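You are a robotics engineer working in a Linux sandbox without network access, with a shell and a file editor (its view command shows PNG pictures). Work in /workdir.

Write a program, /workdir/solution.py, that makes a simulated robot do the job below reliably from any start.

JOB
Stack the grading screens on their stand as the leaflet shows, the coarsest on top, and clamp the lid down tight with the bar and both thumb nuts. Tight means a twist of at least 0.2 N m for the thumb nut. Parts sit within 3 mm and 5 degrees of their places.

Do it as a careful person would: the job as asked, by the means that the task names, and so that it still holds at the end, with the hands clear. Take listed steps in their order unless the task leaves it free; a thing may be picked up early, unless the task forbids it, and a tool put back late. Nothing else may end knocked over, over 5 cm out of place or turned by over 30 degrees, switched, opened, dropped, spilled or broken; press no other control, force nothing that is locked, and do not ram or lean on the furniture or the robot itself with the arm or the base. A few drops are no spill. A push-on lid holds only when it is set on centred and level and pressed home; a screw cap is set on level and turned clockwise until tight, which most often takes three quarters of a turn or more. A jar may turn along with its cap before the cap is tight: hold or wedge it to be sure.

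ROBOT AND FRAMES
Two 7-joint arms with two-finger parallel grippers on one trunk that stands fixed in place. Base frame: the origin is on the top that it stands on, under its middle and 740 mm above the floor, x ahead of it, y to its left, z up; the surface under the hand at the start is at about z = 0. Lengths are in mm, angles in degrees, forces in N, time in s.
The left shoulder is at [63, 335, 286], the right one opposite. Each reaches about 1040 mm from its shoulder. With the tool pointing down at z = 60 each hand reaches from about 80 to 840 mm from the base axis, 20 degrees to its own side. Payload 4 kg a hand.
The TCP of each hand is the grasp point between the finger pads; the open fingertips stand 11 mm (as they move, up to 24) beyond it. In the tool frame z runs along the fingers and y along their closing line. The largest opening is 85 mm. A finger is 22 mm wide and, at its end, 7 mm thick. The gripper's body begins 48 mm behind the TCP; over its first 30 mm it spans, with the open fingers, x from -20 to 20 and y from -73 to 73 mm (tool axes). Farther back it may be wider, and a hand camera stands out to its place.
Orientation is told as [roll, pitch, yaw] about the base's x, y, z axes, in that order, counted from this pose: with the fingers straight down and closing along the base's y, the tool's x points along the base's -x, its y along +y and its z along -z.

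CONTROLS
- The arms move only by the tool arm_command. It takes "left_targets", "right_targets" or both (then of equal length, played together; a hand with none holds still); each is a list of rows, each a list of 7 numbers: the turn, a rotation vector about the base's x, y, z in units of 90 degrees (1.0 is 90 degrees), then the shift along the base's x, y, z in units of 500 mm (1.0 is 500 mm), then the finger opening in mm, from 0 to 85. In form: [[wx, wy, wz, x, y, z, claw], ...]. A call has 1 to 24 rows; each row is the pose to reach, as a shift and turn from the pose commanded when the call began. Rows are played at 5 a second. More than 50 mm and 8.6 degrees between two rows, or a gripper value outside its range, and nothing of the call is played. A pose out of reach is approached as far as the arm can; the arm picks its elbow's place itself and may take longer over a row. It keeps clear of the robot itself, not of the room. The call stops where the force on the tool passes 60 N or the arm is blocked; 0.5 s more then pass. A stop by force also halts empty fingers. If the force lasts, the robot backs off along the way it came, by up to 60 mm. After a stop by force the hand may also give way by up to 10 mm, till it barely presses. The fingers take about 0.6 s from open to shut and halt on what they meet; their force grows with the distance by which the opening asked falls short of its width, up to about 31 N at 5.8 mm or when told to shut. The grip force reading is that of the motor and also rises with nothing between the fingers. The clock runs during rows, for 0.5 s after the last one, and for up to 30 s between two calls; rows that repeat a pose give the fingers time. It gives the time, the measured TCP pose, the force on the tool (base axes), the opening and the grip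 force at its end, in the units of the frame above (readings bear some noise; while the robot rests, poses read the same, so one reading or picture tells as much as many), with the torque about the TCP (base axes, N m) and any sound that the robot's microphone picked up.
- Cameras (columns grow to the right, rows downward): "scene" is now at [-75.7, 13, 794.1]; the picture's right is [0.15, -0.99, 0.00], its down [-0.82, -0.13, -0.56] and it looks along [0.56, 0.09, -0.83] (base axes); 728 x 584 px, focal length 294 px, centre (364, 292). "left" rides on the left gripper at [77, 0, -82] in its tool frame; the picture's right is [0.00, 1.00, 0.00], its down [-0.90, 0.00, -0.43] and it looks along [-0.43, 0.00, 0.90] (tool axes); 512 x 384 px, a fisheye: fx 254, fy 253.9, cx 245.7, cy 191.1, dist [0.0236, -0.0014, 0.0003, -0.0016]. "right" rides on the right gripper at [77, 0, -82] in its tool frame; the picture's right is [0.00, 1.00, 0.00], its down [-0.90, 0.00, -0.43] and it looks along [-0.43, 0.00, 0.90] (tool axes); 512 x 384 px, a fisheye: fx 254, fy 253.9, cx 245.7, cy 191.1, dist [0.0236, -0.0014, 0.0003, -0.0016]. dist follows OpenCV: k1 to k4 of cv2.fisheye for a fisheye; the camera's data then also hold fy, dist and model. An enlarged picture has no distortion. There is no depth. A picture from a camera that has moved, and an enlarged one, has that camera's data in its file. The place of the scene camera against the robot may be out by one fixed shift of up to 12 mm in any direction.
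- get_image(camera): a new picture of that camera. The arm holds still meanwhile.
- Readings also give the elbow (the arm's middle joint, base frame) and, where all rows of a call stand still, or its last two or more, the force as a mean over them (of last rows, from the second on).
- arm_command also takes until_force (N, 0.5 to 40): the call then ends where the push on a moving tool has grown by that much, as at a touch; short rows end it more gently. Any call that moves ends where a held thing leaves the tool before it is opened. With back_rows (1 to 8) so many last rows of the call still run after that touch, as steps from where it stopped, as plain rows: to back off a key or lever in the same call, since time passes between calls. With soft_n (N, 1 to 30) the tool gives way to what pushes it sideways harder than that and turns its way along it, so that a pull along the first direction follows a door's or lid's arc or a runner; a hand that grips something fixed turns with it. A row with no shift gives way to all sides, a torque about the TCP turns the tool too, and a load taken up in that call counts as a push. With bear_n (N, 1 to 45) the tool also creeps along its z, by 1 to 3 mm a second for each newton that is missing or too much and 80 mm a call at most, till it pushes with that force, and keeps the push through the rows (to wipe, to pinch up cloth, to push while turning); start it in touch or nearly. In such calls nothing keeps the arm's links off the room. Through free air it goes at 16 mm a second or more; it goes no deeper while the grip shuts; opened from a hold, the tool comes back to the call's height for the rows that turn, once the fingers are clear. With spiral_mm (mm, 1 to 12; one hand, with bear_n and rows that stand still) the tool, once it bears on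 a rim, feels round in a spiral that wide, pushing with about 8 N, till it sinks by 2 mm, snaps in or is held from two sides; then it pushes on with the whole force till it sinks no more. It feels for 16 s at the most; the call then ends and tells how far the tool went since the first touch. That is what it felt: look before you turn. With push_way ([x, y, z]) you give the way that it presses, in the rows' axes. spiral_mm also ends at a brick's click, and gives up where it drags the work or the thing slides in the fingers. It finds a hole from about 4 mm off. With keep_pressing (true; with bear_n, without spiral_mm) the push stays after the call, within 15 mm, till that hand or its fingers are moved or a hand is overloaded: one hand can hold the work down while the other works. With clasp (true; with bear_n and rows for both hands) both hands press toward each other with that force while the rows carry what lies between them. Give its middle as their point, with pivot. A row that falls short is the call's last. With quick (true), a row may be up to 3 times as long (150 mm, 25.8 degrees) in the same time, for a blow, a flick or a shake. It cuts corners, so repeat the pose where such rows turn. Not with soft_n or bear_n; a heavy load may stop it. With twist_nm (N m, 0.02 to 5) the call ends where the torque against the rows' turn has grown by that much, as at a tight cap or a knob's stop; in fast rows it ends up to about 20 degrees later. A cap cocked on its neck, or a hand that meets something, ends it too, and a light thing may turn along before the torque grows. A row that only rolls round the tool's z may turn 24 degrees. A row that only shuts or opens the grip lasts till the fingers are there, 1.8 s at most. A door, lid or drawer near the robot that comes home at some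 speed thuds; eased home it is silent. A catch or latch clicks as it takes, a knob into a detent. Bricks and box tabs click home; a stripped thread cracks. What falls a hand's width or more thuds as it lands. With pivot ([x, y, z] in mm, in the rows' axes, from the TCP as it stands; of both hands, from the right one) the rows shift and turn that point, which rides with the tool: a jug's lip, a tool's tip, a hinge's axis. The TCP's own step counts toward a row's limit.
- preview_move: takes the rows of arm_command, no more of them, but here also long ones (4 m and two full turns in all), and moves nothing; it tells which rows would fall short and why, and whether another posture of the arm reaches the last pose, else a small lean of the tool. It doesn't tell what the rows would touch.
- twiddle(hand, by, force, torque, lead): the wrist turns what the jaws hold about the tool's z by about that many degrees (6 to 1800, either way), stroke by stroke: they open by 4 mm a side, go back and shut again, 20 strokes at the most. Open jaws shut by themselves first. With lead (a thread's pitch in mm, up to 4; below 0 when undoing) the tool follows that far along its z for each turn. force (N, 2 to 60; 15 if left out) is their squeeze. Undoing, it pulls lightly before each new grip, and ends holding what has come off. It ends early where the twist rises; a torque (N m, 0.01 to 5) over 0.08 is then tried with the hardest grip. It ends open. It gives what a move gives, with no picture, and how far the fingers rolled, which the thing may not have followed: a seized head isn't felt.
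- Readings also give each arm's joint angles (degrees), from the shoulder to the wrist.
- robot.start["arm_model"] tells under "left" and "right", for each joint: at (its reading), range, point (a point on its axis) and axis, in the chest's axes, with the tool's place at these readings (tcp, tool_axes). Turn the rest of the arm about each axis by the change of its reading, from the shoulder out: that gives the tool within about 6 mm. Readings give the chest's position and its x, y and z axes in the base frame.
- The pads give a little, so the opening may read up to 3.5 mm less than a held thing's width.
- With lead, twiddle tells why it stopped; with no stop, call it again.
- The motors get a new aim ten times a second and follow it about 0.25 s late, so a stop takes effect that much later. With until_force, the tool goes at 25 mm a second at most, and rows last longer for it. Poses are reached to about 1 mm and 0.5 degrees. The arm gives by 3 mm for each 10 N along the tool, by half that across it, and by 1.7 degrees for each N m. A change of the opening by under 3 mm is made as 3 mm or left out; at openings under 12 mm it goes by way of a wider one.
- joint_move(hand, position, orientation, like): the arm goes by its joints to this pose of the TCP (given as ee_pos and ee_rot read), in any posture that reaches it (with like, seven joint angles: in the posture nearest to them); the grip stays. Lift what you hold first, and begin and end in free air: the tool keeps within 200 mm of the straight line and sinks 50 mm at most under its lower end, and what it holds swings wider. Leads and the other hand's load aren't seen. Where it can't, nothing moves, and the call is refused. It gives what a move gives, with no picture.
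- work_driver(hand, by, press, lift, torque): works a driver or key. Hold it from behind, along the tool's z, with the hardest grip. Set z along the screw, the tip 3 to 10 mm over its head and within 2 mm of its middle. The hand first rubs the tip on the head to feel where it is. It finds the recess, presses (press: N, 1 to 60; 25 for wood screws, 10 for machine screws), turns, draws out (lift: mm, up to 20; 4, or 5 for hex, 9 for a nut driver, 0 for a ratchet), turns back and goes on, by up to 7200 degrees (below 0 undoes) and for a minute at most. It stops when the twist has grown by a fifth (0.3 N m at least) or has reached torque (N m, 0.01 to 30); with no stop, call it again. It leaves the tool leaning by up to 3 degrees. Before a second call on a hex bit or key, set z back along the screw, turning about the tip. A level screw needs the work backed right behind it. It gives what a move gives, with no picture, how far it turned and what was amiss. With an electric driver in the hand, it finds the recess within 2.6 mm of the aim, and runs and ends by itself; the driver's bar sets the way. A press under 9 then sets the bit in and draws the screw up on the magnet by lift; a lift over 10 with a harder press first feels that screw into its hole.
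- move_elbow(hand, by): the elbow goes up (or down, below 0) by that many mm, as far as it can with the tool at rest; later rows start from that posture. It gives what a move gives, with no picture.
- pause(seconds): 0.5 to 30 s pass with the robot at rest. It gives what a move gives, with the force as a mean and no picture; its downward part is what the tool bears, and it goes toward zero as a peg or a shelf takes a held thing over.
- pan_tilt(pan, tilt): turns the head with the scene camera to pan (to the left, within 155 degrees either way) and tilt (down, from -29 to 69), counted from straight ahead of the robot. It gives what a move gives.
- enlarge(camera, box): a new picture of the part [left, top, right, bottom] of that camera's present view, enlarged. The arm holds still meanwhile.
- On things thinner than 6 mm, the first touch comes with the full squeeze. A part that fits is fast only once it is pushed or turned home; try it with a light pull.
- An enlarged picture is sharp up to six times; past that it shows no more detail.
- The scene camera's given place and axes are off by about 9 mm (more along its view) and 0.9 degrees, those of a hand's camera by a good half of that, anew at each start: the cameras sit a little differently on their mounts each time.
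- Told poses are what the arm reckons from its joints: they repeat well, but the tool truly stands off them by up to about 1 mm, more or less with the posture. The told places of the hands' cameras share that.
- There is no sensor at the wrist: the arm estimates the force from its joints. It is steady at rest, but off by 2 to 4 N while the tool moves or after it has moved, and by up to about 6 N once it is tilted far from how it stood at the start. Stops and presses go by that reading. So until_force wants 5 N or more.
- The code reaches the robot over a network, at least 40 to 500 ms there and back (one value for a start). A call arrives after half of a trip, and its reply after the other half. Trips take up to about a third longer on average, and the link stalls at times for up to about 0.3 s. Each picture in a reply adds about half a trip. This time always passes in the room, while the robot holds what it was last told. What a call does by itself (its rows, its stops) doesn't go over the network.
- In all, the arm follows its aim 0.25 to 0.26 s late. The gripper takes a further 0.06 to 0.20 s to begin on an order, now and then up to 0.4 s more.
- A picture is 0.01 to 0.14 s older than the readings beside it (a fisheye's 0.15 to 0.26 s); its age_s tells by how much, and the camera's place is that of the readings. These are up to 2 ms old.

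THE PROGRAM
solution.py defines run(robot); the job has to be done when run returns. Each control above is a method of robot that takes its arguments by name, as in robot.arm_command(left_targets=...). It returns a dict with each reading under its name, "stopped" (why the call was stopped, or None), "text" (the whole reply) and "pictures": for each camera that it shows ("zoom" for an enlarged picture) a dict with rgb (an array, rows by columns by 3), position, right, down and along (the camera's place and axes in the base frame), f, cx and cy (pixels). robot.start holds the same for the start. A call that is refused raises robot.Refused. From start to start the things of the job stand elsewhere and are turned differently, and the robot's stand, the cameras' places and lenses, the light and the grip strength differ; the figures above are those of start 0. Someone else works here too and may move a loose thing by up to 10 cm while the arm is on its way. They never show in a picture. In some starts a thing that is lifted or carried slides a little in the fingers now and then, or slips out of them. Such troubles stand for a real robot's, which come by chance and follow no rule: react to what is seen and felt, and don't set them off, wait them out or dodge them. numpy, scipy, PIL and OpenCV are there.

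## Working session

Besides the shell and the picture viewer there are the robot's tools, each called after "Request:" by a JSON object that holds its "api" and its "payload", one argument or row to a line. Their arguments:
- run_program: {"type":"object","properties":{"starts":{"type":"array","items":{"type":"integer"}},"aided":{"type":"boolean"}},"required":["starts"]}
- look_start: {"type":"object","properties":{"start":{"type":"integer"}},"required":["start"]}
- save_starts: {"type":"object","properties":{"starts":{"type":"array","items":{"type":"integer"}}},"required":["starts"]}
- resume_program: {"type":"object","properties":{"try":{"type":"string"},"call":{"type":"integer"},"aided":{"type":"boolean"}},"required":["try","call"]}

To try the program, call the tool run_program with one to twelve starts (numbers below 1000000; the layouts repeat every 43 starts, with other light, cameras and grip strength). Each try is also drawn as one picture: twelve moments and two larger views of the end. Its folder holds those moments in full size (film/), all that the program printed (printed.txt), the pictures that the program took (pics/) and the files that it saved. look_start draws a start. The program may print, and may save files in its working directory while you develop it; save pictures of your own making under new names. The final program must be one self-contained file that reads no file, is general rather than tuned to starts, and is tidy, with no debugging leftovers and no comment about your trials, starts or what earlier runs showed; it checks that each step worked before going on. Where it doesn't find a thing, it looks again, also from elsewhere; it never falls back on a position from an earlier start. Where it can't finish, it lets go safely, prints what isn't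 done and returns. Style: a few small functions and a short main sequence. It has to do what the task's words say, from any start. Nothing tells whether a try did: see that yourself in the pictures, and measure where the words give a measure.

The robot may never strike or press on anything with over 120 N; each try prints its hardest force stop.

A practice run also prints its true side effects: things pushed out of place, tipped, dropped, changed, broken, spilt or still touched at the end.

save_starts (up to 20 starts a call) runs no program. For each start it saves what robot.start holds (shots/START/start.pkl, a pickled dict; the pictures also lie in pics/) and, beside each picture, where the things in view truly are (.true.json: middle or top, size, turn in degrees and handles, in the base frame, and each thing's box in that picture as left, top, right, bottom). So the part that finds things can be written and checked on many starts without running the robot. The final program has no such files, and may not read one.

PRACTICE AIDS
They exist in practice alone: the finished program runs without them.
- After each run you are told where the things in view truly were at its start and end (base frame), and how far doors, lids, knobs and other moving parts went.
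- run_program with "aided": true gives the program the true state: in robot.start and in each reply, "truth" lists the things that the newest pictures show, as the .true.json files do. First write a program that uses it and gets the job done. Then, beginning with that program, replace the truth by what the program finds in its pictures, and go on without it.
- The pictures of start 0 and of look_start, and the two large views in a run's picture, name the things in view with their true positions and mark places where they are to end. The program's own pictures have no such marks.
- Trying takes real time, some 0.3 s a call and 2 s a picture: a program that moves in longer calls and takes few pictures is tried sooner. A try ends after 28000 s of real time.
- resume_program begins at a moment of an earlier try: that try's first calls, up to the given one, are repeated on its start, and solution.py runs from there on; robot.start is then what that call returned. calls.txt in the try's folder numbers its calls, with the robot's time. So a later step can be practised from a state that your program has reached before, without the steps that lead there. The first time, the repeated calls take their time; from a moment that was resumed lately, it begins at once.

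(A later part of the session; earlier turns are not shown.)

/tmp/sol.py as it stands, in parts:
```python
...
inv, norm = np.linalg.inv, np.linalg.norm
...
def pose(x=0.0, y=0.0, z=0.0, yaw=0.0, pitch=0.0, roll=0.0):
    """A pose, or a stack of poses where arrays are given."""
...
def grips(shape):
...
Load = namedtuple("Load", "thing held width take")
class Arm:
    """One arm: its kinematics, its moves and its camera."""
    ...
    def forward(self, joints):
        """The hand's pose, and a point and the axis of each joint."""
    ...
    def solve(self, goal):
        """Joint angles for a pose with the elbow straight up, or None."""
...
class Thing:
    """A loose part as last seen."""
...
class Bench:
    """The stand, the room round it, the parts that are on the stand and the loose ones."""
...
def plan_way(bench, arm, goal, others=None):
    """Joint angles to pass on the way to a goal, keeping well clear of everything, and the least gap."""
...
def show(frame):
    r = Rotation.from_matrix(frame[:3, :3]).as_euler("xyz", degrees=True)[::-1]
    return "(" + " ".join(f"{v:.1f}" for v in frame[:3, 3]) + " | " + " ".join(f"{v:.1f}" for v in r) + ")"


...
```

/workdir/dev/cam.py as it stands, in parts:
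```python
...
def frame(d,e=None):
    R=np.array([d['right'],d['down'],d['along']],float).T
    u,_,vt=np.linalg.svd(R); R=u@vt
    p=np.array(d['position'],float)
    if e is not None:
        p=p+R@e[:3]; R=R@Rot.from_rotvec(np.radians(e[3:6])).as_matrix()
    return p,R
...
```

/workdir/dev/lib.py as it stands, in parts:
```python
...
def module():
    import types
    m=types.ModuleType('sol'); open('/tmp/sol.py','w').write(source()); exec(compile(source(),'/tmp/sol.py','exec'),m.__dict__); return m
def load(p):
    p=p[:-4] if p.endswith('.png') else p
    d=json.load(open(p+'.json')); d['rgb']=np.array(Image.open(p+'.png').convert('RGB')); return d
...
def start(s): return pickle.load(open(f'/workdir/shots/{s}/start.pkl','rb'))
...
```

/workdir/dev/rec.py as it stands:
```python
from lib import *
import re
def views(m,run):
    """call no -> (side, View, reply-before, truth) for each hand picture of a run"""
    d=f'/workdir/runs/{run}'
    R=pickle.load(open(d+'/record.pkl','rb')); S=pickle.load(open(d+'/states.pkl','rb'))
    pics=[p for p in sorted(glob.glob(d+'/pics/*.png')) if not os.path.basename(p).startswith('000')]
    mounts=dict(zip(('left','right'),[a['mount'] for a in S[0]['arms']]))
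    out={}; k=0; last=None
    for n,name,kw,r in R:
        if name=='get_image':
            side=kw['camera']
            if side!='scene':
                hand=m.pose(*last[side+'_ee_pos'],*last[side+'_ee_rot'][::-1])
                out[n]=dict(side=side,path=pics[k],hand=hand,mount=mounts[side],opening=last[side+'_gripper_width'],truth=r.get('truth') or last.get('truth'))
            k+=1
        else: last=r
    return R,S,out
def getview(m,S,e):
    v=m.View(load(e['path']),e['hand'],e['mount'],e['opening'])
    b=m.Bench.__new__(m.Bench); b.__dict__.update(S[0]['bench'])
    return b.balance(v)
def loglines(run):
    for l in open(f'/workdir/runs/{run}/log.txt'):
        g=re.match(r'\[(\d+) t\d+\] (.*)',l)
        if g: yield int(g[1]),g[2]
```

Request:
{"api": "run_program", "payload": {
  "starts": [56,59,60,61,62,86,87,88,89,90,91,92],
  "aided": true
}}

```text
start 56: the program ran to its end; ended at 1019 s after 337 calls; force stops 0; side effects: none; picture: runs/025_start56/film.png
truly, at the start (base frame, mm): catch pan middle [453.0, -212.0, 16.0], turned -94.0 degrees; blue grading screen middle [216.0, 124.0, 16.0], turned -56.0 degrees; green grading screen middle [214.0, -344.0, 16.0], turned 21.0 degrees; yellow grading screen middle [477.0, 200.0, 16.0], turned 71.0 degrees; red grading screen middle [151.0, -88.0, 16.0], turned 150.0 degrees; screen lid middle [211.0, 331.0, 12.0], turned 39.0 degrees; clamp bar middle [472.0, -1.0, 7.0], turned -90.0 degrees; thumb nut middle [410.0, 362.0, 7.0], turned -22.0 degrees; thumb nut middle [431.0, -395.0, 7.0], turned -146.0 degrees; grading leaflet middle [642.0, -250.0, 133.0], turned -91.0 degrees
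truly, at the end (base frame, mm): catch pan middle [329.0, -10.0, 32.0], turned -90.0 degrees; blue grading screen middle [328.0, -10.0, 58.0], turned -90.0 degrees; green grading screen middle [328.0, -10.0, 84.0], turned -90.0 degrees; yellow grading screen middle [328.0, -10.0, 110.0], turned -90.0 degrees; red grading screen middle [328.0, -10.0, 136.0], turned -90.0 degrees; screen lid middle [346.0, -9.0, 158.0], turned 54.0 degrees; clamp bar middle [346.0, -11.0, 177.0], turned -90.0 degrees; thumb nut middle [346.0, -84.0, 191.0], turned 91.0 degrees; thumb nut middle [346.0, 64.0, 191.0], turned -116.0 degrees; grading leaflet middle [642.0, -250.0, 133.0], turned -91.0 degrees
[97 t219] MISHAP green screen: the fingers missed the green screen
[103 t225] MISHAP green screen: the green screen isn't where it was

start 59: the program ran to its end; ended at 1081 s after 328 calls; force stops 0; side effects: none; picture: runs/025_start59/film.png
truly, at the start (base frame, mm): catch pan middle [406.0, -209.0, 16.0], turned 127.0 degrees; blue grading screen middle [294.0, 175.0, 16.0], turned -90.0 degrees; green grading screen middle [217.0, -343.0, 16.0], turned 64.0 degrees; yellow grading screen middle [584.0, 239.0, 16.0], turned 132.0 degrees; red grading screen middle [185.0, 26.0, 16.0], turned 171.0 degrees; screen lid middle [383.0, 301.0, 12.0], turned -89.0 degrees; clamp bar middle [483.0, 38.0, 7.0], turned -86.0 degrees; thumb nut middle [114.0, 232.0, 7.0], turned -177.0 degrees; thumb nut middle [241.0, -188.0, 7.0], turned 30.0 degrees; grading leaflet middle [623.0, -246.0, 133.0], turned -89.0 degrees
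truly, at the end (base frame, mm): catch pan middle [329.0, -10.0, 32.0], turned -90.0 degrees; blue grading screen middle [328.0, -10.0, 58.0], turned -90.0 degrees; green grading screen middle [328.0, -10.0, 84.0], turned -90.0 degrees; yellow grading screen middle [328.0, -10.0, 110.0], turned -90.0 degrees; red grading screen middle [328.0, -10.0, 136.0], turned -90.0 degrees; screen lid middle [345.0, -10.0, 158.0], turned -119.0 degrees; clamp bar middle [345.0, -10.0, 177.0], turned -90.0 degrees; thumb nut middle [346.0, -84.0, 191.0], turned -166.0 degrees; thumb nut middle [346.0, 64.0, 191.0], turned 123.0 degrees; grading leaflet middle [623.0, -246.0, 133.0], turned -89.0 degrees

start 60: the program ran to its end; ended at 1028 s after 325 calls; force stops 0; side effects: none; picture: runs/025_start60/film.png
truly, at the start (base frame, mm): catch pan middle [442.0, -269.0, 16.0], turned -76.0 degrees; blue grading screen middle [255.0, 189.0, 16.0], turned 113.0 degrees; green grading screen middle [219.0, 6.0, 16.0], turned 152.0 degrees; yellow grading screen middle [559.0, 194.0, 16.0], turned -107.0 degrees; red grading screen middle [258.0, -239.0, 16.0], turned -155.0 degrees; screen lid middle [243.0, 350.0, 12.0], turned 78.0 degrees; clamp bar middle [478.0, -41.0, 7.0], turned -88.0 degrees; thumb nut middle [414.0, 254.0, 7.0], turned 87.0 degrees; thumb nut middle [370.0, -453.0, 7.0], turned 69.0 degrees; grading leaflet middle [643.0, -254.0, 133.0], turned -92.0 degrees
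truly, at the end (base frame, mm): catch pan middle [329.0, -10.0, 32.0], turned -90.0 degrees; blue grading screen middle [328.0, -10.0, 58.0], turned -90.0 degrees; green grading screen middle [328.0, -10.0, 84.0], turned -90.0 degrees; yellow grading screen middle [328.0, -10.0, 110.0], turned -90.0 degrees; red grading screen middle [328.0, -10.0, 136.0], turned -90.0 degrees; screen lid middle [346.0, -10.0, 158.0], turned -176.0 degrees; clamp bar middle [346.0, -10.0, 177.0], turned 89.0 degrees; thumb nut middle [346.0, 64.0, 191.0], turned 0.0 degrees; thumb nut middle [346.0, -84.0, 191.0], turned -40.0 degrees; grading leaflet middle [643.0, -254.0, 133.0], turned -92.0 degrees; scrap tray middle [306.0, 490.0, 11.0], turned -90.0 degrees

start 61: the program ran to its end; ended at 1089 s after 360 calls; force stops 0; side effects: none; picture: runs/025_start61/film.png
truly, at the start (base frame, mm): catch pan middle [826.0, -546.0, 16.0], turned 53.0 degrees; blue grading screen middle [310.0, -403.0, 16.0], turned 70.0 degrees; green grading screen middle [575.0, -712.0, 16.0], turned -45.0 degrees; yellow grading screen middle [548.0, 29.0, 16.0], turned 157.0 degrees; red grading screen middle [660.0, -483.0, 16.0], turned -36.0 degrees; screen lid middle [211.0, -178.0, 12.0], turned -108.0 degrees; clamp bar middle [596.0, -128.0, 7.0], turned -116.0 degrees; thumb nut middle [384.0, -202.0, 7.0], turned -42.0 degrees; thumb nut middle [482.0, -464.0, 7.0], turned 102.0 degrees
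truly, at the end (base frame, mm): catch pan middle [523.0, -340.0, 32.0], turned -45.0 degrees; blue grading screen middle [523.0, -341.0, 58.0], turned -45.0 degrees; green grading screen middle [522.0, -341.0, 84.0], turned -45.0 degrees; yellow grading screen middle [523.0, -341.0, 110.0], turned -45.0 degrees; red grading screen middle [522.0, -340.0, 136.0], turned -45.0 degrees; screen lid middle [535.0, -328.0, 158.0], turned -79.0 degrees; clamp bar middle [535.0, -328.0, 177.0], turned -45.0 degrees; thumb nut middle [587.0, -380.0, 191.0], turned -52.0 degrees; thumb nut middle [482.0, -276.0, 191.0], turned -76.0 degrees; grading leaflet middle [904.0, -302.0, 133.0], turned -45.0 degrees
[28 t85] MISHAP pan: the pan slipped out of the fingers
[40 t106] MISHAP pan: joint_move was refused: it found no way there; nothing moved
[54 t133] MISHAP pan: joint_move was refused: it found no way there; nothing moved
[68 t159] MISHAP pan: joint_move was refused: it found no way there; nothing moved

start 62: the program ran to its end; ended at 1066 s after 340 calls; force stops 0; side effects: none; picture: runs/025_start62/film.png
truly, at the start (base frame, mm): catch pan middle [454.0, -186.0, 16.0], turned -84.0 degrees; blue grading screen middle [175.0, 144.0, 16.0], turned 167.0 degrees; green grading screen middle [290.0, -370.0, 16.0], turned -45.0 degrees; yellow grading screen middle [598.0, 86.0, 16.0], turned 105.0 degrees; red grading screen middle [227.0, -163.0, 16.0], turned 122.0 degrees; screen lid middle [323.0, 321.0, 12.0], turned 101.0 degrees; clamp bar middle [481.0, -10.0, 7.0], turned -90.0 degrees; thumb nut middle [435.0, -22.0, 7.0], turned 166.0 degrees; thumb nut middle [452.0, -291.0, 7.0], turned -15.0 degrees; grading leaflet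 middle [645.0, -242.0, 133.0], turned -89.0 degrees
truly, at the end (base frame, mm): catch pan middle [329.0, -10.0, 32.0], turned -90.0 degrees; blue grading screen middle [329.0, -10.0, 58.0], turned -90.0 degrees; green grading screen middle [329.0, -10.0, 84.0], turned -90.0 degrees; yellow grading screen middle [328.0, -10.0, 110.0], turned -90.0 degrees; red grading screen middle [328.0, -10.0, 136.0], turned -90.0 degrees; screen lid middle [346.0, -10.0, 158.0], turned 161.0 degrees; clamp bar middle [346.0, -10.0, 177.0], turned 90.0 degrees; thumb nut middle [346.0, 64.0, 191.0], turned -101.0 degrees; thumb nut middle [346.0, -84.0, 191.0], turned -80.0 degrees; grading leaflet middle [645.0, -242.0, 133.0], turned -89.0 degrees; scrap tray middle [306.0, 490.0, 11.0], turned -90.0 degrees
[219 t493] MISHAP bar: the bar slipped out of the fingers

start 86: the program ran to its end; ended at 985 s after 310 calls; force stops 0; side effects: none; picture: runs/025_start86/film.png
truly, at the start (base frame, mm): catch pan middle [454.0, -210.0, 16.0], turned -90.0 degrees; blue grading screen middle [175.0, 154.0, 16.0], turned -38.0 degrees; green grading screen middle [230.0, -327.0, 16.0], turned 34.0 degrees; yellow grading screen middle [484.0, 148.0, 16.0], turned 12.0 degrees; red grading screen middle [196.0, -110.0, 16.0], turned 151.0 degrees; screen lid middle [244.0, 337.0, 12.0], turned -163.0 degrees; clamp bar middle [479.0, -45.0, 7.0], turned 92.0 degrees; thumb nut middle [354.0, 248.0, 7.0], turned 69.0 degrees; thumb nut middle [442.0, -401.0, 7.0], turned 24.0 degrees; grading leaflet middle [640.0, -250.0, 133.0], turned -90.0 degrees
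truly, at the end (base frame, mm): catch pan middle [328.0, -10.0, 32.0], turned -90.0 degrees; blue grading screen middle [328.0, -10.0, 58.0], turned -90.0 degrees; green grading screen middle [328.0, -10.0, 84.0], turned -90.0 degrees; yellow grading screen middle [329.0, -10.0, 110.0], turned -90.0 degrees; red grading screen middle [329.0, -11.0, 136.0], turned -90.0 degrees; screen lid middle [346.0, -10.0, 158.0], turned -58.0 degrees; clamp bar middle [346.0, -10.0, 177.0], turned -90.0 degrees; thumb nut middle [346.0, 64.0, 191.0], turned 0.0 degrees; thumb nut middle [346.0, -84.0, 191.0], turned -40.0 degrees; grading leaflet middle [640.0, -250.0, 133.0], turned -90.0 degrees; scrap tray middle [306.0, 490.0, 11.0], turned -90.0 degrees

start 87: the program ran to its end; ended at 992 s after 307 calls; force stops 0; side effects: none; picture: runs/025_start87/film.png
truly, at the start (base frame, mm): catch pan middle [458.0, -221.0, 16.0], turned -93.0 degrees; blue grading screen middle [319.0, 195.0, 16.0], turned 66.0 degrees; green grading screen middle [302.0, -377.0, 16.0], turned 95.0 degrees; yellow grading screen middle [642.0, 70.0, 16.0], turned -137.0 degrees; red grading screen middle [219.0, -195.0, 16.0], turned 62.0 degrees; screen lid middle [311.0, 350.0, 12.0], turned -175.0 degrees; clamp bar middle [171.0, 28.0, 7.0], turned -47.0 degrees; thumb nut middle [450.0, 125.0, 7.0], turned -28.0 degrees; thumb nut middle [423.0, -314.0, 7.0], turned 44.0 degrees; grading leaflet middle [640.0, -250.0, 133.0], turned -90.0 degrees
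truly, at the end (base frame, mm): catch pan middle [328.0, -10.0, 32.0], turned -90.0 degrees; blue grading screen middle [329.0, -10.0, 58.0], turned -90.0 degrees; green grading screen middle [329.0, -10.0, 84.0], turned -90.0 degrees; yellow grading screen middle [329.0, -10.0, 110.0], turned -90.0 degrees; red grading screen middle [328.0, -10.0, 136.0], turned -90.0 degrees; screen lid middle [346.0, -11.0, 158.0], turned -145.0 degrees; clamp bar middle [346.0, -10.0, 177.0], turned -90.0 degrees; thumb nut middle [346.0, 64.0, 191.0], turned -118.0 degrees; thumb nut middle [346.0, -84.0, 191.0], turned 126.0 degrees; grading leaflet middle [640.0, -250.0, 133.0], turned -90.0 degrees; scrap tray middle [306.0, 490.0, 11.0], turned -90.0 degrees

start 88: the program ran to its end; ended at 968 s after 292 calls; force stops 0; side effects: none; picture: runs/025_start88/film.png
truly, at the start (base frame, mm): catch pan middle [746.0, -395.0, 16.0], turned -52.0 degrees; blue grading screen middle [340.0, -367.0, 16.0], turned 141.0 degrees; green grading screen middle [638.0, -679.0, 16.0], turned 14.0 degrees; yellow grading screen middle [443.0, -71.0, 16.0], turned 0.0 degrees; red grading screen middle [466.0, -532.0, 16.0], turned -131.0 degrees; screen lid middle [208.0, -190.0, 12.0], turned -53.0 degrees; clamp bar middle [634.0, -168.0, 7.0], turned 26.0 degrees; thumb nut middle [339.0, 31.0, 7.0], turned -160.0 degrees; thumb nut middle [873.0, -498.0, 7.0], turned 133.0 degrees
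truly, at the end (base frame, mm): catch pan middle [523.0, -341.0, 32.0], turned -45.0 degrees; blue grading screen middle [522.0, -341.0, 58.0], turned -45.0 degrees; green grading screen middle [522.0, -341.0, 84.0], turned -45.0 degrees; yellow grading screen middle [522.0, -341.0, 110.0], turned -45.0 degrees; red grading screen middle [523.0, -341.0, 136.0], turned -45.0 degrees; screen lid middle [535.0, -329.0, 158.0], turned -23.0 degrees; clamp bar middle [535.0, -328.0, 177.0], turned 134.0 degrees; thumb nut middle [587.0, -380.0, 191.0], turned -109.0 degrees; thumb nut middle [482.0, -276.0, 191.0], turned 164.0 degrees; grading leaflet middle [912.0, -290.0, 133.0], turned -45.0 degrees

start 89: the program ran to its end; ended at 1005 s after 286 calls; force stops 0; side effects: none; picture: runs/025_start89/film.png
truly, at the start (base frame, mm): catch pan middle [741.0, -392.0, 16.0], turned -33.0 degrees; blue grading screen middle [392.0, -213.0, 16.0], turned -53.0 degrees; green grading screen middle [680.0, -742.0, 16.0], turned 99.0 degrees; yellow grading screen middle [567.0, -31.0, 16.0], turned 148.0 degrees; red grading screen middle [493.0, -533.0, 16.0], turned 39.0 degrees; screen lid middle [218.0, -175.0, 12.0], turned -95.0 degrees; clamp bar middle [506.0, -152.0, 7.0], turned -39.0 degrees; thumb nut middle [369.0, -377.0, 7.0], turned 45.0 degrees; thumb nut middle [590.0, -499.0, 7.0], turned 39.0 degrees
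truly, at the end (base frame, mm): catch pan middle [522.0, -341.0, 32.0], turned -45.0 degrees; blue grading screen middle [523.0, -341.0, 58.0], turned -45.0 degrees; green grading screen middle [523.0, -341.0, 84.0], turned -45.0 degrees; yellow grading screen middle [522.0, -340.0, 110.0], turned -45.0 degrees; red grading screen middle [522.0, -341.0, 136.0], turned -45.0 degrees; screen lid middle [535.0, -328.0, 158.0], turned -125.0 degrees; clamp bar middle [535.0, -328.0, 177.0], turned -45.0 degrees; thumb nut middle [587.0, -380.0, 191.0], turned 39.0 degrees; thumb nut middle [482.0, -276.0, 191.0], turned 133.0 degrees; grading leaflet middle [915.0, -287.0, 133.0], turned -46.0 degrees

start 90: the program ran to its end; ended at 989 s after 322 calls; force stops 0; side effects: none; picture: runs/025_start90/film.png
truly, at the start (base frame, mm): catch pan middle [409.0, -225.0, 16.0], turned -100.0 degrees; blue grading screen middle [456.0, 206.0, 16.0], turned 153.0 degrees; green grading screen middle [217.0, -361.0, 16.0], turned -179.0 degrees; yellow grading screen middle [464.0, 15.0, 16.0], turned -12.0 degrees; red grading screen middle [157.0, -123.0, 16.0], turned -158.0 degrees; screen lid middle [213.0, 106.0, 12.0], turned -61.0 degrees; clamp bar middle [636.0, 116.0, 7.0], turned -108.0 degrees; thumb nut middle [211.0, 283.0, 7.0], turned 155.0 degrees; thumb nut middle [358.0, -402.0, 7.0], turned -166.0 degrees; grading leaflet middle [640.0, -250.0, 133.0], turned -90.0 degrees
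truly, at the end (base frame, mm): catch pan middle [329.0, -9.0, 32.0], turned -90.0 degrees; blue grading screen middle [328.0, -10.0, 58.0], turned -90.0 degrees; green grading screen middle [328.0, -10.0, 84.0], turned -90.0 degrees; yellow grading screen middle [329.0, -10.0, 110.0], turned -90.0 degrees; red grading screen middle [329.0, -10.0, 136.0], turned -90.0 degrees; screen lid middle [346.0, -10.0, 158.0], turned 59.0 degrees; clamp bar middle [346.0, -10.0, 177.0], turned -90.0 degrees; thumb nut middle [346.0, -84.0, 191.0], turned 146.0 degrees; thumb nut middle [346.0, 64.0, 191.0], turned -150.0 degrees; grading leaflet middle [640.0, -250.0, 133.0], turned -90.0 degrees

start 91: the program ran to its end; ended at 953 s after 325 calls; force stops 0; side effects: none; picture: runs/025_start91/film.png
truly, at the start (base frame, mm): catch pan middle [459.0, -145.0, 16.0], turned -90.0 degrees; blue grading screen middle [191.0, 34.0, 16.0], turned 177.0 degrees; green grading screen middle [258.0, -312.0, 16.0], turned -117.0 degrees; yellow grading screen middle [520.0, 324.0, 16.0], turned -149.0 degrees; red grading screen middle [190.0, -124.0, 16.0], turned -98.0 degrees; screen lid middle [350.0, 372.0, 12.0], turned -89.0 degrees; clamp bar middle [483.0, 24.0, 7.0], turned 72.0 degrees; thumb nut middle [484.0, 195.0, 7.0], turned 156.0 degrees; thumb nut middle [388.0, -333.0, 7.0], turned 53.0 degrees; grading leaflet middle [643.0, -195.0, 133.0], turned -89.0 degrees
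truly, at the end (base frame, mm): catch pan middle [329.0, 40.0, 32.0], turned -90.0 degrees; blue grading screen middle [329.0, 40.0, 58.0], turned -90.0 degrees; green grading screen middle [328.0, 40.0, 84.0], turned -90.0 degrees; yellow grading screen middle [328.0, 39.0, 110.0], turned -90.0 degrees; red grading screen middle [328.0, 40.0, 136.0], turned -90.0 degrees; screen lid middle [346.0, 40.0, 158.0], turned -119.0 degrees; clamp bar middle [346.0, 40.0, 177.0], turned -90.0 degrees; thumb nut middle [346.0, 114.0, 191.0], turned -113.0 degrees; thumb nut middle [346.0, -34.0, 191.0], turned 50.0 degrees; grading leaflet middle [643.0, -195.0, 133.0], turned -89.0 degrees; scrap tray middle [306.0, 540.0, 11.0], turned -90.0 degrees
[119 t257] MISHAP yellow screen: the fingers missed the yellow screen
[125 t263] MISHAP yellow screen: the yellow screen isn't where it was

start 92: the program ran to its end; ended at 1081 s after 338 calls; force stops 0; side effects: none; picture: runs/025_start92/film.png
truly, at the start (base frame, mm): catch pan middle [170.0, -30.0, 16.0], turned -91.0 degrees; blue grading screen middle [253.0, 204.0, 16.0], turned -99.0 degrees; green grading screen middle [373.0, -310.0, 16.0], turned -80.0 degrees; yellow grading screen middle [513.0, 197.0, 16.0], turned -91.0 degrees; red grading screen middle [259.0, -165.0, 16.0], turned -78.0 degrees; screen lid middle [239.0, 337.0, 12.0], turned 177.0 degrees; clamp bar middle [538.0, 44.0, 7.0], turned -175.0 degrees; thumb nut middle [140.0, 57.0, 7.0], turned -41.0 degrees; thumb nut middle [419.0, -150.0, 7.0], turned 170.0 degrees; grading leaflet middle [631.0, -240.0, 133.0], turned -91.0 degrees
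truly, at the end (base frame, mm): catch pan middle [328.0, -10.0, 32.0], turned -90.0 degrees; blue grading screen middle [329.0, -10.0, 58.0], turned -90.0 degrees; green grading screen middle [329.0, -10.0, 84.0], turned -90.0 degrees; yellow grading screen middle [329.0, -10.0, 110.0], turned -90.0 degrees; red grading screen middle [329.0, -10.0, 136.0], turned -90.0 degrees; screen lid middle [346.0, -10.0, 158.0], turned -138.0 degrees; clamp bar middle [346.0, -10.0, 177.0], turned 90.0 degrees; thumb nut middle [346.0, -84.0, 191.0], turned -42.0 degrees; thumb nut middle [346.0, 64.0, 191.0], turned -117.0 degrees; grading leaflet middle [631.0, -240.0, 133.0], turned -91.0 degrees
Not done: a nut is on its stud but doesn't get tight.
```

```bash
cd /workdir; python dev/sumup.py 025; sed -n '/STEP 7/,$p' runs/025_start92/log.txt | cut -c1-260; echo; sed -n '1,/STEP 1/p' runs/025_start61/log.txt | cut -c1-220
```

```text
025_start56 [333 t1014] cal 0.95 0.96 tight 1+1 down -0.9 1.2 insp 0.22 chk 0.9 shift 1
025_start59 [324 t1075] cal 0.93 0.97 tight 1+1 down -0.3 2.0 insp 0.7 chk 0.8 shift 1
025_start60 [321 t1023] cal 0.97 0.95 tight 1+1 down -0.2 1.3 insp 0.86 chk 1.0 shift 1
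025_start61 [353 t1085] cal 0.96 tight 2+2 down -0.8 1.0 insp 0.66 chk 0.9 shift 2
025_start62 [336 t1062] cal 0.96 0.97 tight 2+2 down -0.5 1.1 insp 0.92 chk 0.9 shift 1
025_start86 [306 t980] cal 0.96 0.94 tight 2+2 down -0.9 1.1 insp 0.81 chk 1.8 shift 1
025_start87 [303 t988] cal 0.95 0.96 tight 2+2 down -0.1 1.4 insp 0.86 chk 1.0 shift 0
025_start88 [288 t963] cal 0.95 tight 2+1 down -0.0 1.4 insp 0.78 chk 0.9 shift 1
025_start89 [282 t999] cal 0.95 tight 2+2 down -0.1 1.3 insp 0.81 chk 0.9 shift 1
025_start90 [318 t985] cal 0.95 0.91 tight 2+2 down -0.3 1.2 insp 0.8 chk 0.8 shift 1
025_start91 [321 t949] cal 0.96 0.97 tight 2+1 down -0.4 1.7 insp 0.88 chk 1.1 shift 1
025_start92 [334 t1076] cal 0.94 0.94 tight 6+2 down -0.2 1.5 insp 0.83 chk 0.8 shift 0
[214 t463] STEP 7 nut
[214 t463] take nut right True -0.60 (418.0 -149.8 25.4 | 105.0 0.0 0.0) (346.1 63.2 210.9 | 179.9 0.0 -0.0)
[219 t472] inspect nut True (418.5 -150.0 1.5 | -0.0 0.0 0.0) 0.89 0.99 False
[222 t480] gripped 27.60 (-0.2 -0.2 -0.3 | 0.2 0.2 -0.2)
[228 t493] hold (0.0 -0.1 0.3 | 0.0 0.0 0.0) 0.97
[232 t498] hold (0.0 0.0 -0.2 | 0.0 0.0 -0.0) 0.99
[234 t502] down (0.2 -0.2 8.0 | -0.3 -0.0 0.1) -0.00 [-0.8 -0.7 -0.2]
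[235 t567] twiddle None 870.00 (345.7 63.6 215.4 | 30.2 -0.1 -0.3) [  88.3   37.3   58.5   87.5  -32.3   73.5 -175.6]
[241 t579] check nut True (0.0 -0.1 5.3 | 0.0 0.0 0.0) 0.95
[243 t648] twiddle None 870.00 (345.5 63.1 212.9 | 30.1 -0.1 0.2) [  88.2   37.3   58.5   88.2  -33.    73.  -175. ]
[249 t660] check nut True (-0.0 -0.0 2.2 | -0.0 0.0 -0.0) 0.85
[251 t706] twiddle the twist at the wrist rose to the torque asked for 394.00 (345.9 63.3 211.2 | -175.4 0.3 -0.1) [ 61.7  28.6  12.   87.2  -6.1  64.7 -44. ]
[256 t712] check nut True (0.0 -0.0 1.8 | 0.0 0.0 0.0) 0.92
[258 t728] twiddle the twist at the wrist rose to the torque asked for 0.00 (346.3 63.4 212.5 | -179.0 0.0 0.0) [ 53.3  28.6  -0.8  86.4   0.4  64.9 -53.1]
[263 t733] check nut True (0.0 -0.0 1.8 | -0.0 0.0 0.0) 0.92
[265 t748] twiddle the twist at the wrist rose to the torque asked for 0.00 (346.4 63.3 212.8 | 179.8 -0.0 -0.1) [ 53.2  28.6  -0.8  86.4   0.4  64.9 -54.4]
[270 t753] check nut True (0.0 -0.0 1.6 | 0.0 0.0 0.0) 0.88
[272 t769] twiddle the twist at the wrist rose to the torque asked for 0.00 (345.9 63.4 212.1 | -179.7 0.1 0.0) [ 53.1  28.6  -1.2  86.6   0.7  64.7 -54.2]
[277 t774] check nut True (0.0 -0.0 1.6 | 0.0 0.0 0.0) 0.93
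[279 t789] twiddle the twist at the wrist rose to the torque asked for 1.00 (345.9 63.3 212.5 | 179.7 0.2 -0.1) [ 53.1  28.6  -1.3  86.6   0.8  64.7 -54.9]
[284 t795] check nut True (0.0 0.0 1.7 | 0.0 0.0 -0.0) 0.88
[286 t810] twiddle the twist at the wrist rose to the torque asked for 0.00 (345.8 63.1 212.5 | -179.5 0.2 0.0) [ 52.8  28.6  -1.7  86.6   1.1  64.6 -54.2]
[288 t812] STEP 8 nut
[288 t812] take nut right True -0.50 (140.0 54.2 25.4 | 180.0 0.0 0.0) (345.8 -84.8 210.9 | 179.9 0.0 -0.0)
[293 t819] inspect nut True (139.8 56.4 1.5 | 0.0 -0.0 -0.0) 0.89 0.90 False
[296 t828] gripped 27.90 (-0.3 -0.1 0.1 | -0.0 -0.2 0.1)
[301 t836] hold (0.0 -0.0 0.4 | 0.0 0.0 0.0) 0.97
[305 t840] hold (0.0 -0.0 0.1 | 0.0 0.0 0.0) 0.96
[307 t844] down (-0.1 -0.2 8.3 | 0.1 -0.2 0.1) 0.30 [-1.2 -1.6 -1. ]
[308 t911] twiddle None 900.00 (345.8 -84.2 215.9 | 0.2 0.4 0.6) [  95.3   37.3   87.6  108.6  -39.7   74.3 -175.3]
[315 t925] check nut True (0.0 -0.1 4.5 | -0.0 0.0 0.0) 0.88
[317 t996] twiddle None 900.00 (345.4 -84.3 213.2 | -0.0 0.6 0.5) [  95.    37.7   87.4  108.7  -40.1   74.4 -175.2]
[324 t1011] check nut True (-0.0 -0.1 1.5 | -0.0 -0.0 0.0) 0.81
[326 t1048] twiddle the twist at the wrist rose to the torque asked for 332.00 (346.4 -83.7 211.8 | 45.8 0.3 0.3) [  94.4   35.3   83.7  108.5  -37.3   71.8 -132.7]
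[332 t1060] check nut True (0.0 -0.1 1.1 | -0.0 0.0 0.0) 0.80
[334 t1076] twiddle the twist at the wrist rose to the torque asked for 12.00 (345.8 -84.7 212.2 | 168.0 -0.1 0.0) [ 42.2  15.4   2.2 107.2  -0.7  57.4 -51.7]

[19 t56] calibrated right 6 (-0.1 1.5 -7.8 | 0.2 -0.3 -0.6) (534.5 -328.3 -0.4 | -135.1 -0.0 -0.1) 0.96
[19 t56] room [-395, 470, -170] [('blue screen', [294.0, -397.0], 0.96), ('green screen', [588.0, -697.0], 0.91), ('yellow screen', [532.0, 2.0], 0.8), ('red screen', [658.0, -469.0], 0.92), ('bar', [594.0, -127.0], 0.88
[19 t56] STEP 0 pan
[19 t56] take pan right False -12.00 (866.6 -576.8 29.8 | -38.0 -30.0 0.0) (771.3 -611.3 29.8 | 0.0 -30.0 0.0)
[23 t74] inspect pan True (812.6 -536.2 -0.4 | -36.7 0.0 0.0) 0.81 0.88 False
[26 t81] gripped 20.00 (-0.2 -0.2 -0.0 | -0.1 0.1 -0.2)
[28 t85]   STOP joint_move stopped (right hand): the held thing left the tool; the commanded pose is now the measured one
[28 t85] MISHAP pan: the pan slipped out of the fingers
[29 t86] take pan right True -8.00 (822.4 -564.3 29.8 | -36.9 -20.0 -0.0) (486.1 -376.6 45.4 | -135.0 -20.0 -0.1)
[32 t91] inspect pan True (820.1 -506.1 -0.4 | -43.8 0.0 -0.0) 0.81 0.79 False
[32 t91] take pan right False -12.00 (868.7 -552.8 29.4 | -43.8 -30.0 -0.0) (771.3 -611.3 29.8 | 0.0 -30.0 0.0)
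[35 t95] inspect pan True (819.7 -506.3 -0.4 | -44.3 0.0 -0.0) 0.82 0.90 False
[38 t102] gripped 20.00 (0.1 0.5 0.5 | -0.1 0.1 0.1)
[40 t106] MISHAP pan: joint_move was refused: it found no way there; nothing moved
[46 t117] take pan right False -12.00 (867.9 -553.3 29.4 | -44.3 -30.0 -0.0) (771.3 -611.3 29.8 | 0.0 -30.0 0.0)
[49 t121] inspect pan True (819.3 -506.1 -0.4 | -44.3 0.0 0.0) 0.82 0.94 False
[52 t129] gripped 20.00 (-0.2 -0.2 -0.3 | -0.2 -0.0 0.2)
[54 t133] MISHAP pan: joint_move was refused: it found no way there; nothing moved
[60 t144] take pan right False -12.00 (867.5 -553.2 29.4 | -44.3 -30.0 0.0) (771.3 -611.3 29.8 | 0.0 -30.0 0.0)
[63 t148] inspect pan True (820.0 -507.0 -0.4 | -44.2 0.0 0.0) 0.83 0.89 False
[66 t155] gripped 20.00 (-0.2 0.2 -0.1 | -0.2 -0.0 0.2)
[68 t159] MISHAP pan: joint_move was refused: it found no way there; nothing moved
[74 t170] take pan right False -12.00 (868.3 -554.0 29.4 | -44.2 -30.0 0.0) (771.3 -611.3 29.8 | 0.0 -30.0 0.0)
[77 t174] inspect pan True (820.1 -507.1 -0.4 | -44.0 0.0 0.0) 0.82 0.88 False
[80 t182] gripped 20.00 (0.1 -0.2 0.1 | 0.1 0.1 0.2)
[90 t217] take pan right True -8.00 (772.3 -611.3 29.8 | 0.0 -20.0 0.0) (486.1 -376.6 45.4 | -135.0 -20.0 -0.1)
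[93 t222] inspect pan True (704.2 -611.6 -0.4 | 0.2 0.0 -0.0) 0.80 0.89 False
[96 t229] gripped 20.00 (0.1 -0.2 -0.1 | 0.1 -0.1 -0.1)
[101 t244] hold (1.9 0.2 -2.5 | -0.1 0.2 0.0) 0.66
[105 t255] hold (-2.0 -0.0 2.8 | -0.0 -0.1 -0.1) 0.74
[107 t258] down (-0.5 -0.2 0.6 | 0.2 0.1 -0.2) 0.40 [-1.4  0.   3.1]
[112 t263] check pan True (-0.7 -0.4 0.1 | 0.4 1.1 -0.2) 0.81
[112 t263] STEP 1 blue screen
```

```bash
cd /workdir; sed -n '38,50p;82,92p' runs/025_start61/calls.txt | cut -c1-330; grep -l "refused" runs/0*/log.txt; python - <<'E'
import sys; sys.path.insert(0,'dev')
from rec import *
m=module()
R=pickle.load(open('runs/025_start61/record.pkl','rb'))
for n,name,kw,r in R:
    if n in (39,40,41,81,82,83,84,85,86,87): print(n,name,r['right_ee_pos'],r['right_ee_rot'],r['right_joint angles'],'| like',np.round(kw.get('like',[0])))
E
```

```text
38 102.0 s arm_command
39 104.0 s arm_command
40 106.0 s joint_move
41 107.1 s arm_command
42 109.0 s joint_move
43 112.2 s arm_command
44 114.4 s arm_command
45 115.9 s arm_command
46 117.3 s arm_command
47 120.2 s joint_move
48 121.3 s pause
49 121.4 s get_image
50 123.3 s arm_command
82 185.8 s joint_move
83 188.9 s joint_move
84 203.6 s joint_move
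85 206.7 s joint_move
86 208.8 s joint_move
87 212.1 s arm_command
88 214.4 s arm_command
89 215.8 s arm_command
90 217.2 s arm_command
91 220.9 s joint_move
92 222.0 s pause
runs/025_start61/log.txt
39 arm_command [868.1, -553.3, 109.2] [0.2, -29.9, -44.4] [-9.4, 70.3, 0.6, 28.8, 19.1, 57.1, 138.1] | like [0]
40 joint_move [786.4, -531.4, 299.6] [0.1, -29.9, -44.4] [-9.2, 47.2, -1.1, 43.6, 19.5, 65.4, 139.8] | like [ -9.  47.   0.  43.  19.  65. 140.]
41 arm_command [786.7, -531.9, 329.5] [0.1, -29.9, -44.4] [-9.3, 47.5, -1.5, 37.4, 19.1, 71.0, 141.8] | like [0]
81 arm_command [869.0, -553.8, 109.6] [0.2, -30.0, -43.9] [-10.3, 70.4, -2.7, 28.8, 22.3, 57.1, 137.8] | like [0]
82 joint_move [787.0, -532.8, 300.1] [0.2, -29.9, -43.9] [-9.6, 47.2, -1.7, 43.5, 19.7, 65.3, 140.4] | like [ -9.  47.   0.  44.  18.  65. 141.]
83 joint_move [347.4, -380.9, 385.2] [-0.1, -0.2, -52.4] [-11.6, -3.0, -1.4, 95.1, 0.1, 87.9, 137.8] | like [-10.  -3.   0.  95.   0.  88. 138.]
84 joint_move [321.2, -461.5, 385.6] [-0.1, -0.2, 14.8] [-27.4, -3.1, -0.3, 95.1, -0.1, 87.9, -138.1] | like [ -27.   -3.    0.   95.    0.   88. -138.]
85 joint_move [771.8, -611.2, 300.1] [-0.2, -30.1, 0.1] [-25.7, 47.1, 3.3, 43.6, -17.6, 62.9, -148.2] | like [ -27.   47.    0.   43.  -15.   63. -149.]
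86 joint_move [771.4, -611.5, 109.8] [-0.1, -29.9, 0.2] [-26.8, 55.4, 0.3, 62.5, -22.4, 37.2, -137.9] | like [ -27.   55.    0.   63.  -22.   37. -138.]
87 arm_command [771.0, -611.4, 43.3] [0.0, -29.9, 0.2] [-27.6, 60.7, -1.5, 64.5, -24.3, 30.2, -134.2] | like [0]
```

```bash
cd /workdir; python - <<'E'
import sys; sys.path.insert(0,'dev')
from rec import *
m=module()
rows=[]
for d in sorted(glob.glob('runs/02[345]_*')+glob.glob('runs/018_*')):
    run=os.path.basename(d); R=pickle.load(open(d+'/record.pkl','rb')); rec={n:r for n,_,_,r in R}
    seq=[]; lev=None
    for n,l in loglines(run):
        if l.startswith('STEP') and int(l.split()[1])>=7: seq.append('|')
        if l.startswith('check nut'):
            h=float(l.split('(')[1].split()[2]); seq.append(f'{h:.1f}')
        if l.startswith('twiddle'):
            w=l.split('(')[0].split(); seq.append(('T' if 'rose to the torque' in l else '-' if w[1]=='None' else 'S')+w[-1].split('.')[0])
    print(run[-9:].strip('_star'),' '.join(seq))
E
grep -h "twiddle" runs/02[345]*/log.txt | sed 's/^[^ ]* [^ ]* //; s/ [-0-9.]* (.*//' | sort | uniq -c
```

```text
8_start10 | -860 5.3 -860 2.5 T436 1.0 -90 | -900 5.1 -900 1.7 T322 1.0 T2
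8_start11 | -900 3.8 -900 1.4 T334 -0.0 -90 | -900 5.4 -900 2.0 T332 0.9 T2
8_start12 | -850 4.8 -850 1.9 T452 1.0 T11 | S320 -3.7
8_start13 | -900 4.4 -900 2.2 T335 1.1 T2 | -900 5.1 -900 1.8 T332 1.1 T1
8_start14 | -900 4.2 -900 1.1 T360 0.3 T39 | -900 5.0 -900 1.5 T376 0.9 -90
18_start3 | -900 4.2 -900 1.1 T350 0.2 T1 | -900 4.8 -900 1.8 T347 1.3 T17
18_start4 | -870 5.1 -870 1.8 T395 0.6 -90 | S190 -10.8
18_start5 | -860 4.6 -860 1.8 T436 0.1 T1 | -900 4.3 -900 1.8 T350 0.5 T61
18_start6 | -870 4.8 -870 1.2 T394 0.8 T22 | -900 4.9 -900 2.0 T332 1.0 T1
18_start7 | -900 4.0 -900 1.4 T350 0.5 -90 | -900 4.0 -900 0.8 T340 -0.3 T1
18_start8 | -900 4.1 -900 0.9 T345 0.1 T11 | -900 5.0 -900 1.8 T360 0.8 -90
18_start9 | -900 4.3 -900 1.0 T335 0.5 T1 | -900 4.1 -900 1.1 T371 -0.1 -90
23_start0 | -900 4.9 -900 1.8 T334 1.0 -90 | -900 4.8 -900 1.8 T332 0.9 T8
23_start1 | -900 3.3 -900 0.9 T335 -0.3 -90 | -900 5.5 -900 2.3 T332 1.3 -90
3_start15 | -900 5.7 -900 2.8 T581 0.3 T2 | -900 4.8 -900 1.4 T340 0.5 T0
3_start16 | -900 4.6 -900 1.5 T335 0.3 -90 | -900 5.0 -900 2.4 T370 1.1 -90
3_start17 | -870 4.6 -870 1.3 T475 0.1 -90 | -900 4.4 -900 1.4 T350 -0.1 T67
3_start18 | -900 4.0 -900 1.0 T350 -0.0 T60 | -900 5.4 -900 1.9 T341 1.0 T2
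3_start19 | -900 5.2 -900 2.2 T360 1.0 T11 | -900 4.6 -900 1.5 T332 0.1 T11
23_start2 | -900 4.3 -900 1.6 T350 -0.1 T1 | -900 5.1 -900 1.6 T340 0.5 T1
3_start47 | -870 4.2 -870 1.3 T394 0.5 -90 | -900 4.3 -900 1.0 T332 0.2 -90
3_start49 | -870 4.7 -870 1.5 T420 1.1 T2 | -900 3.6 -900 1.0 T371 -0.2 -90
3_start50 | -900 4.7 -900 1.1 T350 0.4 -90 | -900 5.4 -900 2.1 T340 1.0 T2
3_start55 | -850 4.0 -850 1.3 T451 -0.4 T21 | -860 4.6 -870 1.8 T419 0.6 T61
4_start43 | -900 3.8 -900 0.9 T334 0.3 T21 | -900 5.2 -900 2.3 T332 1.2 T1
4_start44 | -900 4.5 -900 1.5 T335 0.9 T30 | -900 5.0 -900 2.1 T332 1.6 T1 1.3 T2
4_start45 | -900 4.3 -900 1.3 T350 0.0 T2 | -900 5.0 -900 1.9 T366 0.5 T2
4_start46 | -900 4.0 -900 1.6 T350 0.9 -90 | -900 4.3 -900 0.7 T340 0.1 T1
4_start48 | -900 4.1 -900 1.2 T334 0.1 -90 | -900 4.9 -900 1.7 T361 0.5 -90
4_start51 | -900 4.7 -900 1.8 T345 0.6 T60 | -900 4.8 -900 1.0 T360 0.1 T17
4_start52 | -900 4.0 -900 1.2 T335 -0.3 T0 | -900 5.3 -900 2.2 T350 1.9 T0 1.1 T1
4_start53 | -860 4.6 -860 1.8 T435 0.8 T1 | -900 4.0 -900 1.0 T322 0.2 T2
4_start54 | -870 5.0 -870 1.5 T394 1.2 T1 | -900 4.8 -900 1.4 T357 0.1 T17
4_start56 
4_start57 | -900 5.1 -900 1.7 T342 0.5 T66 | -900 4.8 -900 1.6 T350 0.7 T11
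4_start58 | -900 5.0 -900 1.6 T350 0.8 T1 | -900 4.8 -900 1.3 T340 0.5 T1
5_start56 | -870 4.3 -870 1.3 T395 0.9 -90 | -900 4.9 -900 2.1 T350 1.4 -90
5_start59 | -900 4.1 -900 1.4 T335 0.7 -90 | -900 4.7 -900 2.1 T371 0.9 -90
5_start60 | -900 4.9 -900 1.9 T334 1.2 -90 | -900 4.5 -900 1.5 T332 0.4 -90
5_start61 | -900 5.0 -900 2.0 T351 0.7 T1 | -900 4.6 -900 1.2 T340 0.5 T1
5_start62 | -900 4.6 -900 1.6 T360 0.6 T11 | -900 4.9 -900 1.7 T371 0.6 T21
5_start86 | -900 4.8 -900 1.2 T335 0.6 T61 | -900 4.5 -900 1.6 T332 0.9 T10
5_start87 | -900 4.5 -900 1.9 T334 0.6 T60 | -900 4.4 -900 1.3 T343 0.0 T21
5_start88 | -900 4.2 -900 0.8 T351 0.3 T60 | -900 4.8 -900 1.9 T340 0.8 -90
5_start89 | -900 4.6 -900 1.5 T350 0.5 T1 | -900 4.8 -900 1.8 T340 0.9 T2
5_start90 | -870 4.3 -870 1.3 T394 0.6 T1 | -900 3.9 -900 1.9 T331 0.5 T1
5_start91 | -900 3.8 -900 0.3 T335 -0.1 T23 | -890 4.5 -900 2.0 T394 0.2 -90
5_start92 | -870 5.3 -870 2.2 T394 1.8 T0 1.8 T0 1.6 T0 1.6 T1 1.7 T0 | -900 4.5 -900 1.5 T332 1.1 T12
    161 twiddle None
    125 twiddle the twist at the wrist rose to the torque asked for
```

```bash
cd /workdir; python - <<'E'
import sys; sys.path.insert(0,'dev')
from rec import *
m=module()
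run='025_start61'
R=pickle.load(open(f'runs/{run}/record.pkl','rb')); S=pickle.load(open(f'runs/{run}/states.pkl','rb')); st=pickle.load(open(f'runs/{run}/start.pkl','rb'))
rec={n:r for n,_,_,r in R}
class F: start=st
b=m.Bench.__new__(m.Bench); b.__dict__.update(S[0]['bench'],mounted=[],felt=[],things=[m.Thing(*t) for t in S[0]['things'] if t[0]!='pan'])
for n in (39,53,67,81):
    a=m.Arm(F,'right'); a.reading=rec[n]
    g=[g for g in m.grips(m.RING)][5]; 
    g=[g for g in m.grips(m.RING) if abs(np.degrees(np.arcsin(-g.frame[2,0]))+30)<1][0]
    a.load=m.Load(m.Thing('pan',np.eye(4)),m.inv(g.frame),20,None)
    goal=m.pose(771.3,-611.3,109.8,0,-30,0)
    way,gap=m.plan_way(b,a,a.solve(goal))
    print(n,gap); 
    for q in way: print('   ',q.round(),m.show(a.forward(q)[0]))
E
```

```text
39 25.09246831095527
    [ -9.  70.   1.  29.  19.  57. 138.] (867.9 -553.4 109.6 | -44.4 -29.9 0.1)
    [ -9.  47.   0.  43.  19.  65. 140.] (786.9 -531.5 300.0 | -44.3 -29.9 0.1)
    [ -27.   55.    0.   63.  -22.   37. -138.] (771.3 -611.3 109.8 | -0.0 -30.0 -0.0)
53 25.24204177067429
    [-10.  70.  -1.  29.  21.  57. 137.] (868.0 -553.0 110.0 | -44.5 -30.0 0.3)
    [ -9.  47.   0.  44.  18.  65. 140.] (786.9 -531.1 300.0 | -44.4 -30.0 0.3)
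    [ -27.   55.    0.   63.  -22.   37. -138.] (771.3 -611.3 109.8 | -0.0 -30.0 -0.0)
67 25.016668197689796
    [-10.  70.  -1.  29.  21.  57. 138.] (867.7 -554.3 109.1 | -44.4 -30.0 0.1)
    [ -9.  47.   0.  44.  19.  65. 140.] (786.7 -532.3 300.0 | -44.4 -30.0 0.1)
    [ -27.   55.    0.   63.  -22.   37. -138.] (771.3 -611.3 109.8 | -0.0 -30.0 -0.0)
81 39.69482156124451
    [-10.  70.  -3.  29.  22.  57. 138.] (868.4 -554.6 109.1 | -43.9 -29.9 0.2)
    [ -9.  47.   0.  44.  18.  65. 141.] (787.3 -532.6 300.0 | -43.9 -29.9 0.2)
    [-10.  -3.   0.  95.   0.  88. 138.] (347.7 -381.0 385.7 | -52.5 -0.0 0.0)
    [ -27.   -3.    0.   95.    0.   88. -138.] (321.1 -461.3 385.7 | 14.9 -0.0 -0.0)
    [ -27.   47.    0.   43.  -15.   63. -149.] (771.3 -611.3 300.0 | -0.0 -30.0 -0.0)
    [ -27.   55.    0.   63.  -22.   37. -138.] (771.3 -611.3 109.8 | -0.0 -30.0 -0.0)
```

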